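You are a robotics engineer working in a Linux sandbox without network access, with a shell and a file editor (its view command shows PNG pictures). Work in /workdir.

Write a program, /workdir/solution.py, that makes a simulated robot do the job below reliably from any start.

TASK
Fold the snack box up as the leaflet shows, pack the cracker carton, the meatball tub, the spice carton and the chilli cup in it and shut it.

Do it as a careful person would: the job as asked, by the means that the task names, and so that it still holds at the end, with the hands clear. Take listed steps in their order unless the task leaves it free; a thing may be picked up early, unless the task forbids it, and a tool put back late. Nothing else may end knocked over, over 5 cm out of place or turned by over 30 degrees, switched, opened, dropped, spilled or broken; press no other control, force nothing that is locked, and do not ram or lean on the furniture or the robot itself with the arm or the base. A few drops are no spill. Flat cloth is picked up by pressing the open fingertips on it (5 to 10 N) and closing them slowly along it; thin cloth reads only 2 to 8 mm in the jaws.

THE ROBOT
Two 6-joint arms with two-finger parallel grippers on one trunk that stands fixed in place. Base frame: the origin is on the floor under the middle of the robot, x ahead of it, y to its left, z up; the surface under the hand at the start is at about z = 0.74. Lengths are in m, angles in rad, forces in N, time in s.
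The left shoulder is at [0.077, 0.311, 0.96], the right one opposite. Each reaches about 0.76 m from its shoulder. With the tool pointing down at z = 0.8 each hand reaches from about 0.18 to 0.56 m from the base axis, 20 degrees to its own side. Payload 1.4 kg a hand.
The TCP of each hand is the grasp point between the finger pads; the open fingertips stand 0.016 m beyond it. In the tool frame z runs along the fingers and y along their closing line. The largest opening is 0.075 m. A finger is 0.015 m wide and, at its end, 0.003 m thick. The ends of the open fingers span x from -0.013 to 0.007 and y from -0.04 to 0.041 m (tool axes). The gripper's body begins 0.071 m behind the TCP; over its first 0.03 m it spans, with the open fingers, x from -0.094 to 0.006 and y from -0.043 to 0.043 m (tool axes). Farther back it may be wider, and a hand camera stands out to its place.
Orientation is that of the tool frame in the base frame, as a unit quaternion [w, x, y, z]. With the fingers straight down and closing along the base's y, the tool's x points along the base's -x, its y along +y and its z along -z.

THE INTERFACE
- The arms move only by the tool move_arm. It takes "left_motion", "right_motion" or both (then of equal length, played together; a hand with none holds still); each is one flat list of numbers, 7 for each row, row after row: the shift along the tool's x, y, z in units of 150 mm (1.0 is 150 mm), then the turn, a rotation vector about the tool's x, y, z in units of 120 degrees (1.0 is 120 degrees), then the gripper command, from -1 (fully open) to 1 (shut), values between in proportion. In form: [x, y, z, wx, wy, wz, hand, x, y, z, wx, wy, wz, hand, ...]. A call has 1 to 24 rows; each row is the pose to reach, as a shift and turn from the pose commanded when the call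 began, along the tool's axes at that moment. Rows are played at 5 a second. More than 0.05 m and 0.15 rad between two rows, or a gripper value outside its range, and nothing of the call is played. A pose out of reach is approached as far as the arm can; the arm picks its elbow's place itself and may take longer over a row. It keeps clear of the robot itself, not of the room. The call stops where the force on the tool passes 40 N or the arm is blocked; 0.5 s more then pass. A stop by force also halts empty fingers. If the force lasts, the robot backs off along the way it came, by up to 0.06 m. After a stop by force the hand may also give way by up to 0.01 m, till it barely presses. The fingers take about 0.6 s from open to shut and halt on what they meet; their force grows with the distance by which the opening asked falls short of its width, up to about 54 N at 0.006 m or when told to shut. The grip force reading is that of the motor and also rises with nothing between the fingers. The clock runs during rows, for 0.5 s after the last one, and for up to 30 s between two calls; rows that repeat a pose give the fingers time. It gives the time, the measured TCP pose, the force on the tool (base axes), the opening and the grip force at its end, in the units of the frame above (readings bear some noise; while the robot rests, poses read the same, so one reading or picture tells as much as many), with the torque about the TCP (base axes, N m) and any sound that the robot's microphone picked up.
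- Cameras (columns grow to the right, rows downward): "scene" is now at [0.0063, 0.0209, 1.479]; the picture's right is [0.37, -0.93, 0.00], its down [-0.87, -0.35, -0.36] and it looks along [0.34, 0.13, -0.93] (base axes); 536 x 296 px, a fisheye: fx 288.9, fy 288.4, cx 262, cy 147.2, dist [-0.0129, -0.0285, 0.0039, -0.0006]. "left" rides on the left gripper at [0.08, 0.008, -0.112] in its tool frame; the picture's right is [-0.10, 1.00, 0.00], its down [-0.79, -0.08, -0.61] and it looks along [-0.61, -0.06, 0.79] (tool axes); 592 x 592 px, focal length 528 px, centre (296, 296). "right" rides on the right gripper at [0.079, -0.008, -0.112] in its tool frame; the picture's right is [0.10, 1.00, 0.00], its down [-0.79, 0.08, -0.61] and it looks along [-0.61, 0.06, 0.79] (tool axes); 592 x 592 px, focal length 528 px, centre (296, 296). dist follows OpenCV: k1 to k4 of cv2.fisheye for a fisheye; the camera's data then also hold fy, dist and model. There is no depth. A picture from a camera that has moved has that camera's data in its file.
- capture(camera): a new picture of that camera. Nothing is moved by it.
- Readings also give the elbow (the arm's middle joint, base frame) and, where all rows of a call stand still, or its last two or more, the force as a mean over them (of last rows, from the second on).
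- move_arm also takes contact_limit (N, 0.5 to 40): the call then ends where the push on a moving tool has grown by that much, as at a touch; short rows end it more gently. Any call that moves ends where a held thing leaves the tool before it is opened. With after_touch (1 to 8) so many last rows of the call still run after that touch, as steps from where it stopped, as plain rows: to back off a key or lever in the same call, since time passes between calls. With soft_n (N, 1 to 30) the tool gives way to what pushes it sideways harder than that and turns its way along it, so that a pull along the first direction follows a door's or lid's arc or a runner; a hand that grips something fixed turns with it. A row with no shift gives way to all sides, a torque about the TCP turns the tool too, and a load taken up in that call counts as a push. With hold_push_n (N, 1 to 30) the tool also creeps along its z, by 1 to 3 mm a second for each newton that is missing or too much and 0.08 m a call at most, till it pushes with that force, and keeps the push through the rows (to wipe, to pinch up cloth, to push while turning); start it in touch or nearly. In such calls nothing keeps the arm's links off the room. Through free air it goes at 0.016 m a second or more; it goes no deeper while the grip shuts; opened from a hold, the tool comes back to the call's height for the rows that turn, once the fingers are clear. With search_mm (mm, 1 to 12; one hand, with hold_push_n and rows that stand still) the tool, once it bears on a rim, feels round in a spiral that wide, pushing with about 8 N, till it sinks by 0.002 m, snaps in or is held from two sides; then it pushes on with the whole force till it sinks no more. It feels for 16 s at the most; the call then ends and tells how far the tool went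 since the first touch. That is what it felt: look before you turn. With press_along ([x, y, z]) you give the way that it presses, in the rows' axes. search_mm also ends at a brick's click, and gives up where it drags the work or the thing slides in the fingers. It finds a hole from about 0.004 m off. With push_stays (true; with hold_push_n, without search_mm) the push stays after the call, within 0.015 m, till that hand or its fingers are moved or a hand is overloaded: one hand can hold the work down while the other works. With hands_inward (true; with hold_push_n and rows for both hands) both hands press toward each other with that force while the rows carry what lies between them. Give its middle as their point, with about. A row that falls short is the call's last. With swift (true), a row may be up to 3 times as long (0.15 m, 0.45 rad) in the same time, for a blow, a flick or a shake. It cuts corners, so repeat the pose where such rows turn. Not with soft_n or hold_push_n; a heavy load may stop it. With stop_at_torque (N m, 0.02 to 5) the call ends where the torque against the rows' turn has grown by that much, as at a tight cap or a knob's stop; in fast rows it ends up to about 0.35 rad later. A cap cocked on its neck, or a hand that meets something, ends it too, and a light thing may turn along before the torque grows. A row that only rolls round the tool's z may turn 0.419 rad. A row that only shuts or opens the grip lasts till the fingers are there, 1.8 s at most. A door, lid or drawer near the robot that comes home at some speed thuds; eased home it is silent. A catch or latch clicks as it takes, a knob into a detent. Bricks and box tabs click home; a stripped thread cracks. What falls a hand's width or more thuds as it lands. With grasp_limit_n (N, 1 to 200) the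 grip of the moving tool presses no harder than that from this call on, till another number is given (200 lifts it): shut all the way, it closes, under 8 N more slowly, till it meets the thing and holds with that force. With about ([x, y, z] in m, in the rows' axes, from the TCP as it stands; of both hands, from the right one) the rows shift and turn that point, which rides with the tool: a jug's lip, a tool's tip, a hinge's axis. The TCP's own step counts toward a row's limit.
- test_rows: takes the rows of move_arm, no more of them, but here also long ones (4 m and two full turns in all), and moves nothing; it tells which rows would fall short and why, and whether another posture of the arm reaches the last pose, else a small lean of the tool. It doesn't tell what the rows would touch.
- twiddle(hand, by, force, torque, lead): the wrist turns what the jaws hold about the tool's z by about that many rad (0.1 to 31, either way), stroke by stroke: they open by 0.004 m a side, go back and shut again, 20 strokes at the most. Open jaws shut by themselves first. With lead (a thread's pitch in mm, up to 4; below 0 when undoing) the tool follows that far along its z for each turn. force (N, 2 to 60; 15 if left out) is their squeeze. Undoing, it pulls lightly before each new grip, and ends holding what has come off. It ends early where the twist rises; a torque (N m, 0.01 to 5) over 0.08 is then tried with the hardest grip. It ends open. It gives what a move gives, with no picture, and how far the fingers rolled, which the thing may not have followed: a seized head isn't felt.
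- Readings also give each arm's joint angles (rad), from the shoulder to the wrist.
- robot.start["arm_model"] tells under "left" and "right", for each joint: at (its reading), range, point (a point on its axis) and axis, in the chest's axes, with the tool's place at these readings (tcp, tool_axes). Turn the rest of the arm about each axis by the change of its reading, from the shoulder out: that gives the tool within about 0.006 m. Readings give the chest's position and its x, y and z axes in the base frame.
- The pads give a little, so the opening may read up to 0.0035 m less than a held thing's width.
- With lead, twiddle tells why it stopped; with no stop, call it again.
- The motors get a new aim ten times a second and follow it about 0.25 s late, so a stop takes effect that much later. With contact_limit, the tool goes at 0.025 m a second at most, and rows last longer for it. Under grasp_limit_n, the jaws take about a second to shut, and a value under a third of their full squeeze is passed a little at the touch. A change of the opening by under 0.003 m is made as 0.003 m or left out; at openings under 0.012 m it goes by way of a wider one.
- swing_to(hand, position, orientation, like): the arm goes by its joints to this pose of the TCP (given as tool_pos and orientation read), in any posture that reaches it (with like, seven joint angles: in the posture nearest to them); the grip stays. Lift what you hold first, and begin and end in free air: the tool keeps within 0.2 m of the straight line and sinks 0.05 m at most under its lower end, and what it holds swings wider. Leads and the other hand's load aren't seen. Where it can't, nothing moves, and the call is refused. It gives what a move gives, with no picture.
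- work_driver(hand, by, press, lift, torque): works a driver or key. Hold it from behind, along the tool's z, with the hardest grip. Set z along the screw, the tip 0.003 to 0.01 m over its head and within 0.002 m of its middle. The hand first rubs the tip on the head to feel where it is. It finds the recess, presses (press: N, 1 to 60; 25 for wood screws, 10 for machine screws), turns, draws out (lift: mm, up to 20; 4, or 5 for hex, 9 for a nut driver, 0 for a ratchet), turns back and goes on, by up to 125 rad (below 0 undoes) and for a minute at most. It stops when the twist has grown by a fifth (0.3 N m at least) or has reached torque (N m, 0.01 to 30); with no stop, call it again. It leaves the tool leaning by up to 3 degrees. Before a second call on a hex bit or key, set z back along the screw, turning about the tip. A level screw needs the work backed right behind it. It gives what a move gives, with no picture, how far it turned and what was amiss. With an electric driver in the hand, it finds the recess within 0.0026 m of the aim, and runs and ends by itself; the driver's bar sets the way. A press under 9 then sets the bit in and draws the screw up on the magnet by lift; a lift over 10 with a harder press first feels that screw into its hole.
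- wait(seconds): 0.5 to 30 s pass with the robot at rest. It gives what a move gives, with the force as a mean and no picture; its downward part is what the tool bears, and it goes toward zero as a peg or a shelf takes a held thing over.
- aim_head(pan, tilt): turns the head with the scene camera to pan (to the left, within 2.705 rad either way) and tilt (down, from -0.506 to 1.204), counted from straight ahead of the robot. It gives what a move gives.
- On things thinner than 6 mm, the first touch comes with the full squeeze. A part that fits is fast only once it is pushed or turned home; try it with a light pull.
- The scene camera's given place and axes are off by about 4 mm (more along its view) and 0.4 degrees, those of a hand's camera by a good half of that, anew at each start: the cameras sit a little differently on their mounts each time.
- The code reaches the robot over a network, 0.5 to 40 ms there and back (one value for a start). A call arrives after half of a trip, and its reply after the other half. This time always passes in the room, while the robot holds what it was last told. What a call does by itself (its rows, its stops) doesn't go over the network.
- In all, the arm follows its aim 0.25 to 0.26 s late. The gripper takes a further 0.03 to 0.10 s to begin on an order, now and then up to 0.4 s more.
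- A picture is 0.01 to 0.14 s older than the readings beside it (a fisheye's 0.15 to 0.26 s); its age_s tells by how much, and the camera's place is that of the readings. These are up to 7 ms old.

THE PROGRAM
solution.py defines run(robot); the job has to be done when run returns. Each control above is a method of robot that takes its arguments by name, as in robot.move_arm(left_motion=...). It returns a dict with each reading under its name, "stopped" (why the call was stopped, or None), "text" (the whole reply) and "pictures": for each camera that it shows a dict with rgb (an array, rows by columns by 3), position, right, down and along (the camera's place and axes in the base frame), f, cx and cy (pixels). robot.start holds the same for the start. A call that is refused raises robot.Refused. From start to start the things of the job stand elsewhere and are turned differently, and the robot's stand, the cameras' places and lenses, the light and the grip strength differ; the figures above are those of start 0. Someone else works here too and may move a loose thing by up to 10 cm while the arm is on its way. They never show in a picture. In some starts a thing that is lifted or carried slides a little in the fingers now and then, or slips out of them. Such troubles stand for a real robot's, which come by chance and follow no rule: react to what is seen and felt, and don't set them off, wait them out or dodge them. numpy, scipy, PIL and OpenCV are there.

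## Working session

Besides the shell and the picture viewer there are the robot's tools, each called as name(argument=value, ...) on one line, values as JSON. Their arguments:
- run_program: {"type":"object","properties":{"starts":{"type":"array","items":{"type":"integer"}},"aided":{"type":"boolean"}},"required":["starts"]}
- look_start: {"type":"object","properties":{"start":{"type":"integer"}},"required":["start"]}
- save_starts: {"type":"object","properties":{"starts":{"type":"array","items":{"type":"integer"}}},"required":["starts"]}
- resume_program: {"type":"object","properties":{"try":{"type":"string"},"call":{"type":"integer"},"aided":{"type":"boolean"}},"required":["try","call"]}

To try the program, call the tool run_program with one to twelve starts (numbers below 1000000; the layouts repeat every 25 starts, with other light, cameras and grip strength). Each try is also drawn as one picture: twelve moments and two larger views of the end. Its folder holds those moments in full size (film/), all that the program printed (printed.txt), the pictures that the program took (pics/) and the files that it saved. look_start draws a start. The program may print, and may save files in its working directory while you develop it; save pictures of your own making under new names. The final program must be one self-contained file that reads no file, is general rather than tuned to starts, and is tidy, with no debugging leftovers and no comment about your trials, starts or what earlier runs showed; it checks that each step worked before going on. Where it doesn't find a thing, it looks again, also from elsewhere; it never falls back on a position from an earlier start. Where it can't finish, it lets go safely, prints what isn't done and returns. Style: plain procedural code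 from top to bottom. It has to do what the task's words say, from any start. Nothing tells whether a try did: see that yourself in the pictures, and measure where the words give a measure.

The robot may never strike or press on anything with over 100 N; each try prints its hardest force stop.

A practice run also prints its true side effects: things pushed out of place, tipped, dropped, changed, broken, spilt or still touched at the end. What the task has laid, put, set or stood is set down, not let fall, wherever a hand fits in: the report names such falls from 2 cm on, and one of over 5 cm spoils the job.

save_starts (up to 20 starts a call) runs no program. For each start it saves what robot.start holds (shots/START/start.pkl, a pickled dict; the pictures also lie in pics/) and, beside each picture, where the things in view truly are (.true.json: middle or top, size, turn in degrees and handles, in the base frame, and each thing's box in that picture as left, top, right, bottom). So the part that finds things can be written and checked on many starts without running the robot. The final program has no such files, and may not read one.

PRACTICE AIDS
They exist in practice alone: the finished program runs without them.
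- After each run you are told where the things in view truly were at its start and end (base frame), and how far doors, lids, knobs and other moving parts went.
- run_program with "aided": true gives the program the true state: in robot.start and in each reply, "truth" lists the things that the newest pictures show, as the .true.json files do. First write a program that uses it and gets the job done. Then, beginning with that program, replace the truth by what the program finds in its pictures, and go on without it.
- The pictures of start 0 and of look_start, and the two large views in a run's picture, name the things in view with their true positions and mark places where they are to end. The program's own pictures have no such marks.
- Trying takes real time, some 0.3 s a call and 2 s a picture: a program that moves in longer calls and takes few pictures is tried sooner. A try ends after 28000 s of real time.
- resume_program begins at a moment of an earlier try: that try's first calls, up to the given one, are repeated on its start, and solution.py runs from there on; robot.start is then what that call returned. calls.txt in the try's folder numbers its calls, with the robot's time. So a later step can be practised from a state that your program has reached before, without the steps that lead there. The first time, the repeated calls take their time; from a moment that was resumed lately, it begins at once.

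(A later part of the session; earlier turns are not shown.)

View /workdir/tmp/sheet134.png

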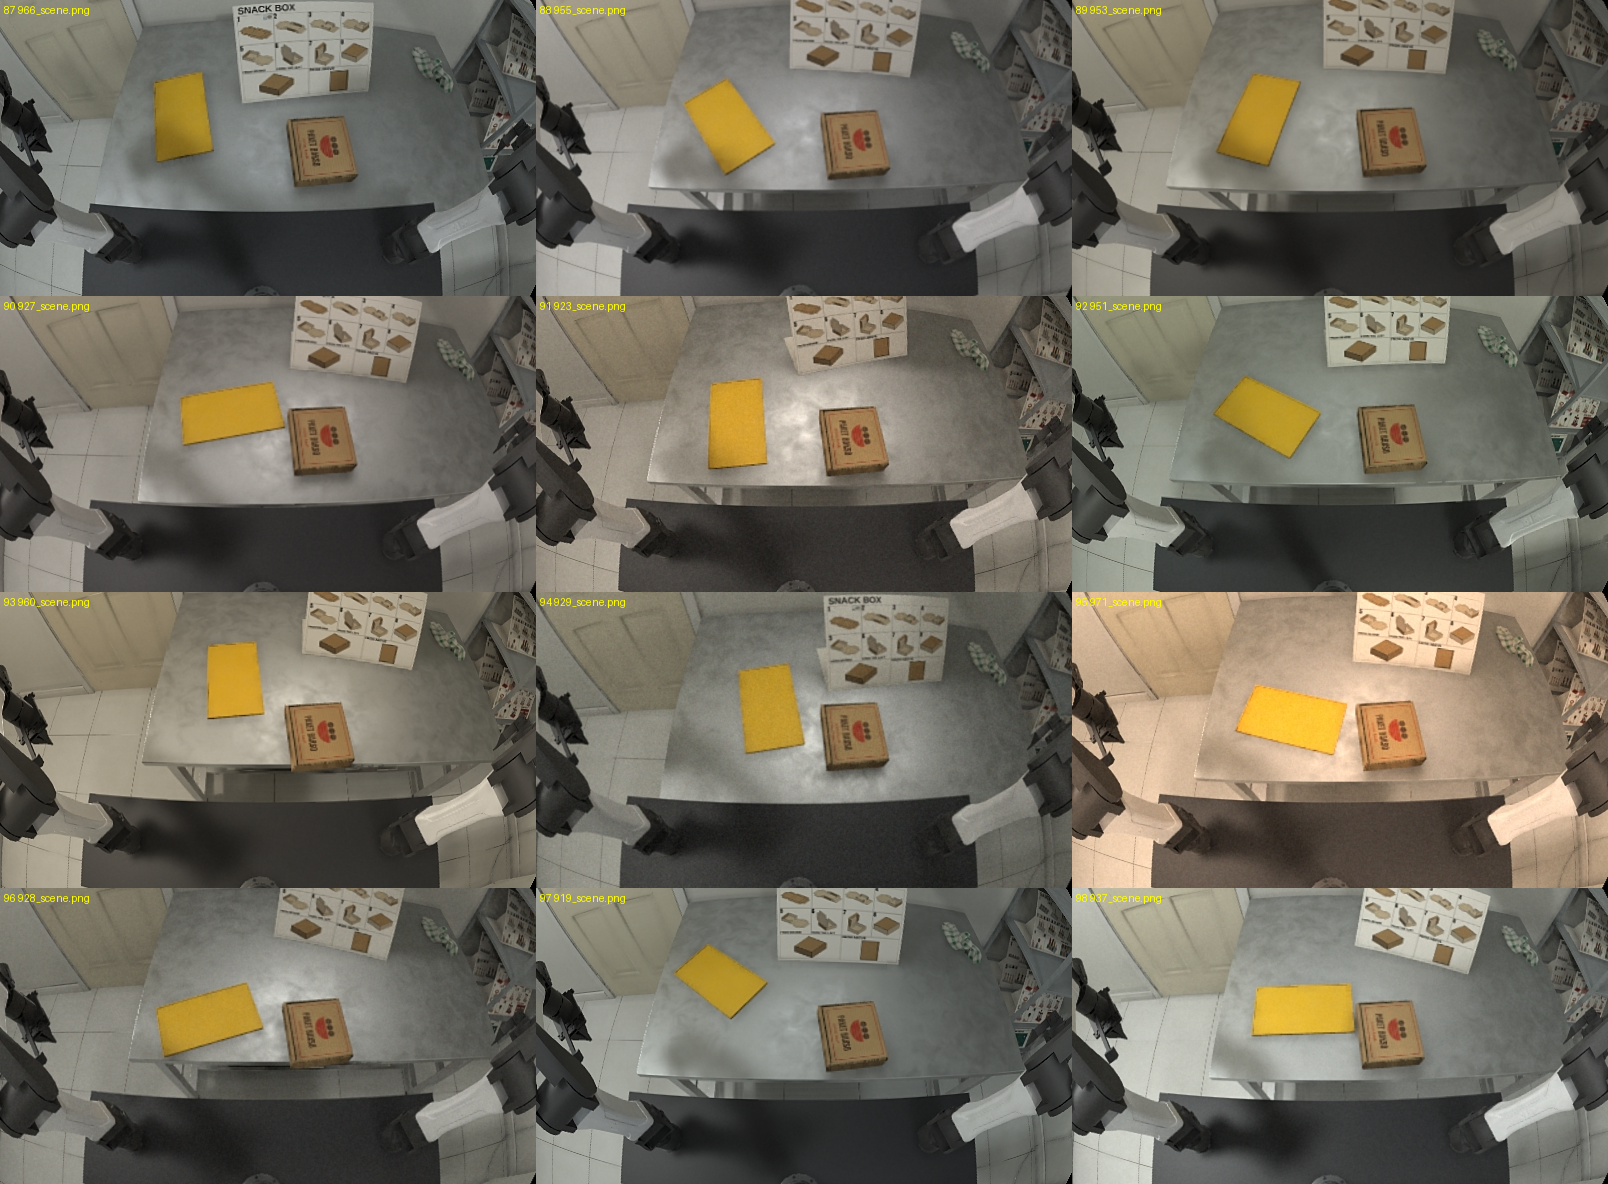

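View /workdir/runs/134_start87/film.png

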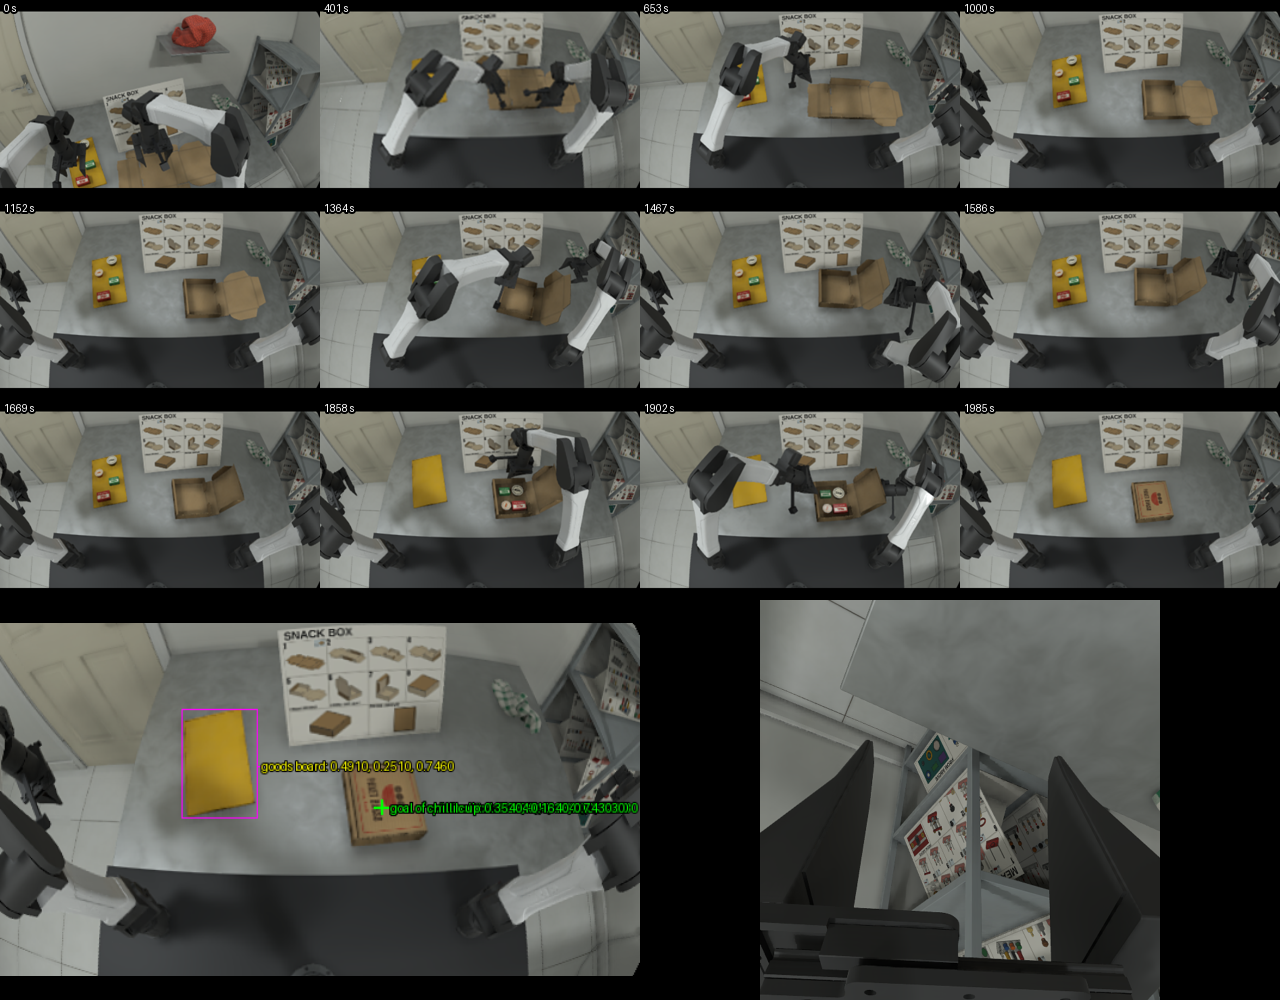

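```bash
cd /workdir && sed -n 135,165p runs/134_start87/calls.txt | cut -c1-200; cat runs/134_start87/printed.txt; ls runs/134_start87/pics | awk -F_ '$1>=135 && $1<=175' | grep png; sed -n 1410,1520p solution.py
```

```text
135 289.8 s move_arm
136 291.1 s move_arm
137 295.9 s move_arm
138 299.3 s move_arm
139 299.3 s capture
140 301.7 s move_arm
141 305.5 s move_arm
142 305.5 s capture
143 310.4 s move_arm
144 310.4 s capture
145 316.0 s move_arm
146 318.8 s move_arm
147 323.6 s move_arm
148 323.6 s capture
149 328.9 s move_arm
150 328.9 s capture
151 329.8 s move_arm
152 331.9 s move_arm
153 332.7 s move_arm
154 333.6 s move_arm
155 335.3 s move_arm
156 338.6 s move_arm
157 339.5 s swing_to
158 340.7 s swing_to
159 342.1 s move_arm
160 343.2 s move_arm
161 344.5 s move_arm
162 349.3 s move_arm
163 353.5 s move_arm
164 353.5 s capture
165 355.8 s move_arm
Trying again: the right or left arm stopped: stopped in row 14 (left hand): the force on the tool passed its limit at 40 N (the readings are from after the stop); the commanded pose is now the measured one
The box is folded, packed and shut.
137_scene.png
140_scene.png
143_scene.png
168_scene.png
171_right.png
173_right.png
def lift_side(end):
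    """Catch the back ear between the fingertips and tip it up; its side comes along."""
    ear = ENDS[end], 1
    inner = catch_ear(ear, hold_front)
    for tilt, down in ((12, 8), (25, 2), (40, 2), (48, 2)):
        move("right", [hooked(ear, inner + tilt / 12 * Z, tilt, 43, INNER, down, 43)], turn=4)
    inner, up = to_box(read_tip("right", -ENDS[end])), -lean(0, -ENDS[end] * 48)[:, 2]
    move("right", [hooked(ear, inner + Z, 48, 43, INNER, 0, 43)], rest=1)
    move("right", [hooked(ear, inner + out * up + rise * Z, tilt, width, INNER)
                   for out, rise, tilt, width in ((2, 0, 48, 48), (10, 0, 45, 50), (20, 8, 36, 50), (20, 45, 10, 50))], step=10)
    S["angles"][end + " side"] = 20
    let_go("left")


def raise_side(end):
    """Sweep the lifted side up by its edge, turn it far inward in the jaws and press its crease."""
    s, name, y = ENDS[end], end + " side", -40
    now, aslant = S["angles"][name], 82
    deep = min(19, 49 * np.sin(np.radians(now)) - 2)

    def behind_edge(angle, width, push=0.0, under=None):
        axes = lean(0, s * np.interp(angle, (35, 66), (under or scooping, 90 - aslant)))
        tip = on_panel(name, (s * 140.4, y, 0), {name: angle}) + deep * axes[:, 2]
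        return at(tip, axes, width, s, push * vec(-s, 0, 0.15), 5 * (width == 2))

    def on_face(angle, tool, width=2, push=(0, 0)):
        tip = on_panel(name, (s * (140.4 - deep), y, 0), {name: angle})
        return at(tip, lean(0, s * (90 - tool)), width, s, push[0] * rot(Y, s * push[1]) @ -Z, 5 * (width == 2))

    scooping = max((26, 20, 14, 8), key=lambda under: ease("right", moved(behind_edge(now, 45, under=under), 9 * s * X)))
    arrive("right", moved(behind_edge(now, 45), (9 * s, 0, 55)))
    hold_front()
    move("right", [moved(behind_edge(now, 45), (9 * s, 0, 12))], grasp_limit_n=50)
    move("right", [moved(behind_edge(now, 45), 8 * s * X), behind_edge(now, 45, 1.5)], step=4)
    sweep = [behind_edge(*values) for values in np.linspace((now, 45, 2.2), (max(now, 66), 22, 3), 12)]
    closing = [behind_edge(aslant, width, 2.5) for width in (15, 8, 2, 2, 2, 2, 2)]
    play(braced("right", sweep + closing))
    if not 0.8 < read_width("right") < 4:
        raise Trouble("the jaws did not catch the " + name)
    move("right", [on_face(angle, angle, push=(2, 0)) for angle in np.linspace(aslant, 130, 7)])
    pressing = steps(S["aim"]["right"], [on_face(130, 130, 2, (7, 30)), on_face(132, 132, 27, (10, 30)),
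                                         on_face(135, 105, 30, (11, 27)), on_face(140, 80, 30, (14, 20)),
                                         on_face(152, 76, 30, (22, 15))], 10, 5.5)
    play(braced("right", pressing + pressing[-1:] * 3))
    play(braced("right", steps(pressing[-1], [on_face(135, 80, 30, (5, 25)), on_face(115, 85, 30), on_face(85, 90, 35)], 8, 5.5)))
    S["angles"][name] = 85
    move("right", [moved(S["aim"]["right"], 40 * Z)])
    let_go("left")


def crease(grip, peak, hold, giving=None):
    """Pinch a panel, turn it about its crease up to the peak and ease it back; other panels give by so many degrees."""
    name, now, rest = grip[0], dict(S["angles"]), 0.55 * peak - 3

    def turned(angle, width=2):
        share = np.clip((angle - 60) / (peak - 60), 0, 1)
        return pinching(grip, {name: angle, **{other: now[other] + share * by for other, by in (giving or {}).items()}}, width)

    take(grip, 40, opening=35, hold=hold)
    move("right", [turned(angle) for angle in np.r_[np.linspace(now[name], peak, 16), np.linspace(peak, rest, 8)]], turn=8)
    S["angles"][name] = rest
    move("right", [turned(rest, 25)], rest=1)
    move("right", [backed(turned(rest, 25), 40)], step=20)
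    let_go("left")


def flatten(name, spot, along, slant, flip, away, hold):
    """Set the jaws across the V of a panel and its parent and shut them, so that the crease keeps a right angle.

    spot lies on the crease; the fingers point along it, slanted toward the V's opening, and come from the direction away.
    """
    parent, hinge, out, outline = PANELS[name]
    out, length, now = vec(*out, 0), max((vec(*outline) - hinge) @ out), S["angles"][name]
    turn, shift = panel_frames(S["angles"])[parent]

    def astride(angle, extra=0, force=0, back=0):
        gape = np.radians(180 - angle)
        low, high = -31 * out, (length if length < 45 else 31) * (Z * np.sin(gape) - out * np.cos(gape))
        split = max(np.arctan2((high - low) @ out, (high - low) @ Z), gape / 4)
        closing, opening = out * np.sin(split) + Z * np.cos(split), Z * np.sin(split) - out * np.cos(split)
        deep = max(low @ opening, high @ opening) + 5
        first, last = -deep * np.tan(split) - 1.2, min(length, deep / np.cos(gape - split)) * np.sin(gape - split) + 1.2
        tip = vec(*spot, CARD / 2) + (deep - 6) * opening + (first + last) / 2 * closing + back * away
        axes = facing(along * np.cos(np.radians(slant)) + opening * np.sin(np.radians(slant)), flip * np.cross(along, opening))
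        return at(turn @ tip + shift, turn @ axes, min(OPEN, last - first + extra), 0, -force * turn @ out)

    arrive("right", astride(now, 20, back=55))
    hold()
    move("right", [astride(now, 12)], step=15, grasp_limit_n=45)
    if np.linalg.norm(read_tip("right") - astride(now)["tip"]) > 13:
        raise Trouble("the jaws do not get across the " + name)
    shutting = [astride(angle, force=1.8) for angle in np.arange(now, 174, 6)]
    play({"right": shutting + [dict(astride(174, force=1), squeeze=8)] * 3})
    play({"right": [astride(angle) for angle in (160, 145, 130, 115, 100)] + [astride(88, 15)] * 2})
    S["angles"][name] = 92
    move("right", [astride(88, 15, back=55)])
    let_go("left")


def turn_front_ear(end):
    s, side = ENDS[end], end + " side"
    spot = (-70 * s, 170, 2)
    press("left", spot, reaching(spot, 112, 34, -90) if s > 0 else reaching(spot, 90, 34), 12)
    crease((end + " front ear", (s * 122, 123), 90 + 90 * s, -1), 152, None, {side: max(0, 88 - S["angles"][side])})


def raise_front_wall():
    """The right hand tips the box, the left fingers slip under the inner wall's edge and push the front wall up."""
    grip = side_grip("far", -50, -22)
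    take(grip, 40)
    held, pivot, tipping = S["aim"]["right"], from_box([0, -324, 0]), rot(rot(Z, S["box"][2]) @ X, 5)
```

```bash
cd /workdir
cmp solution.py tmp/sol_134.py && echo same
```

```text
same
```

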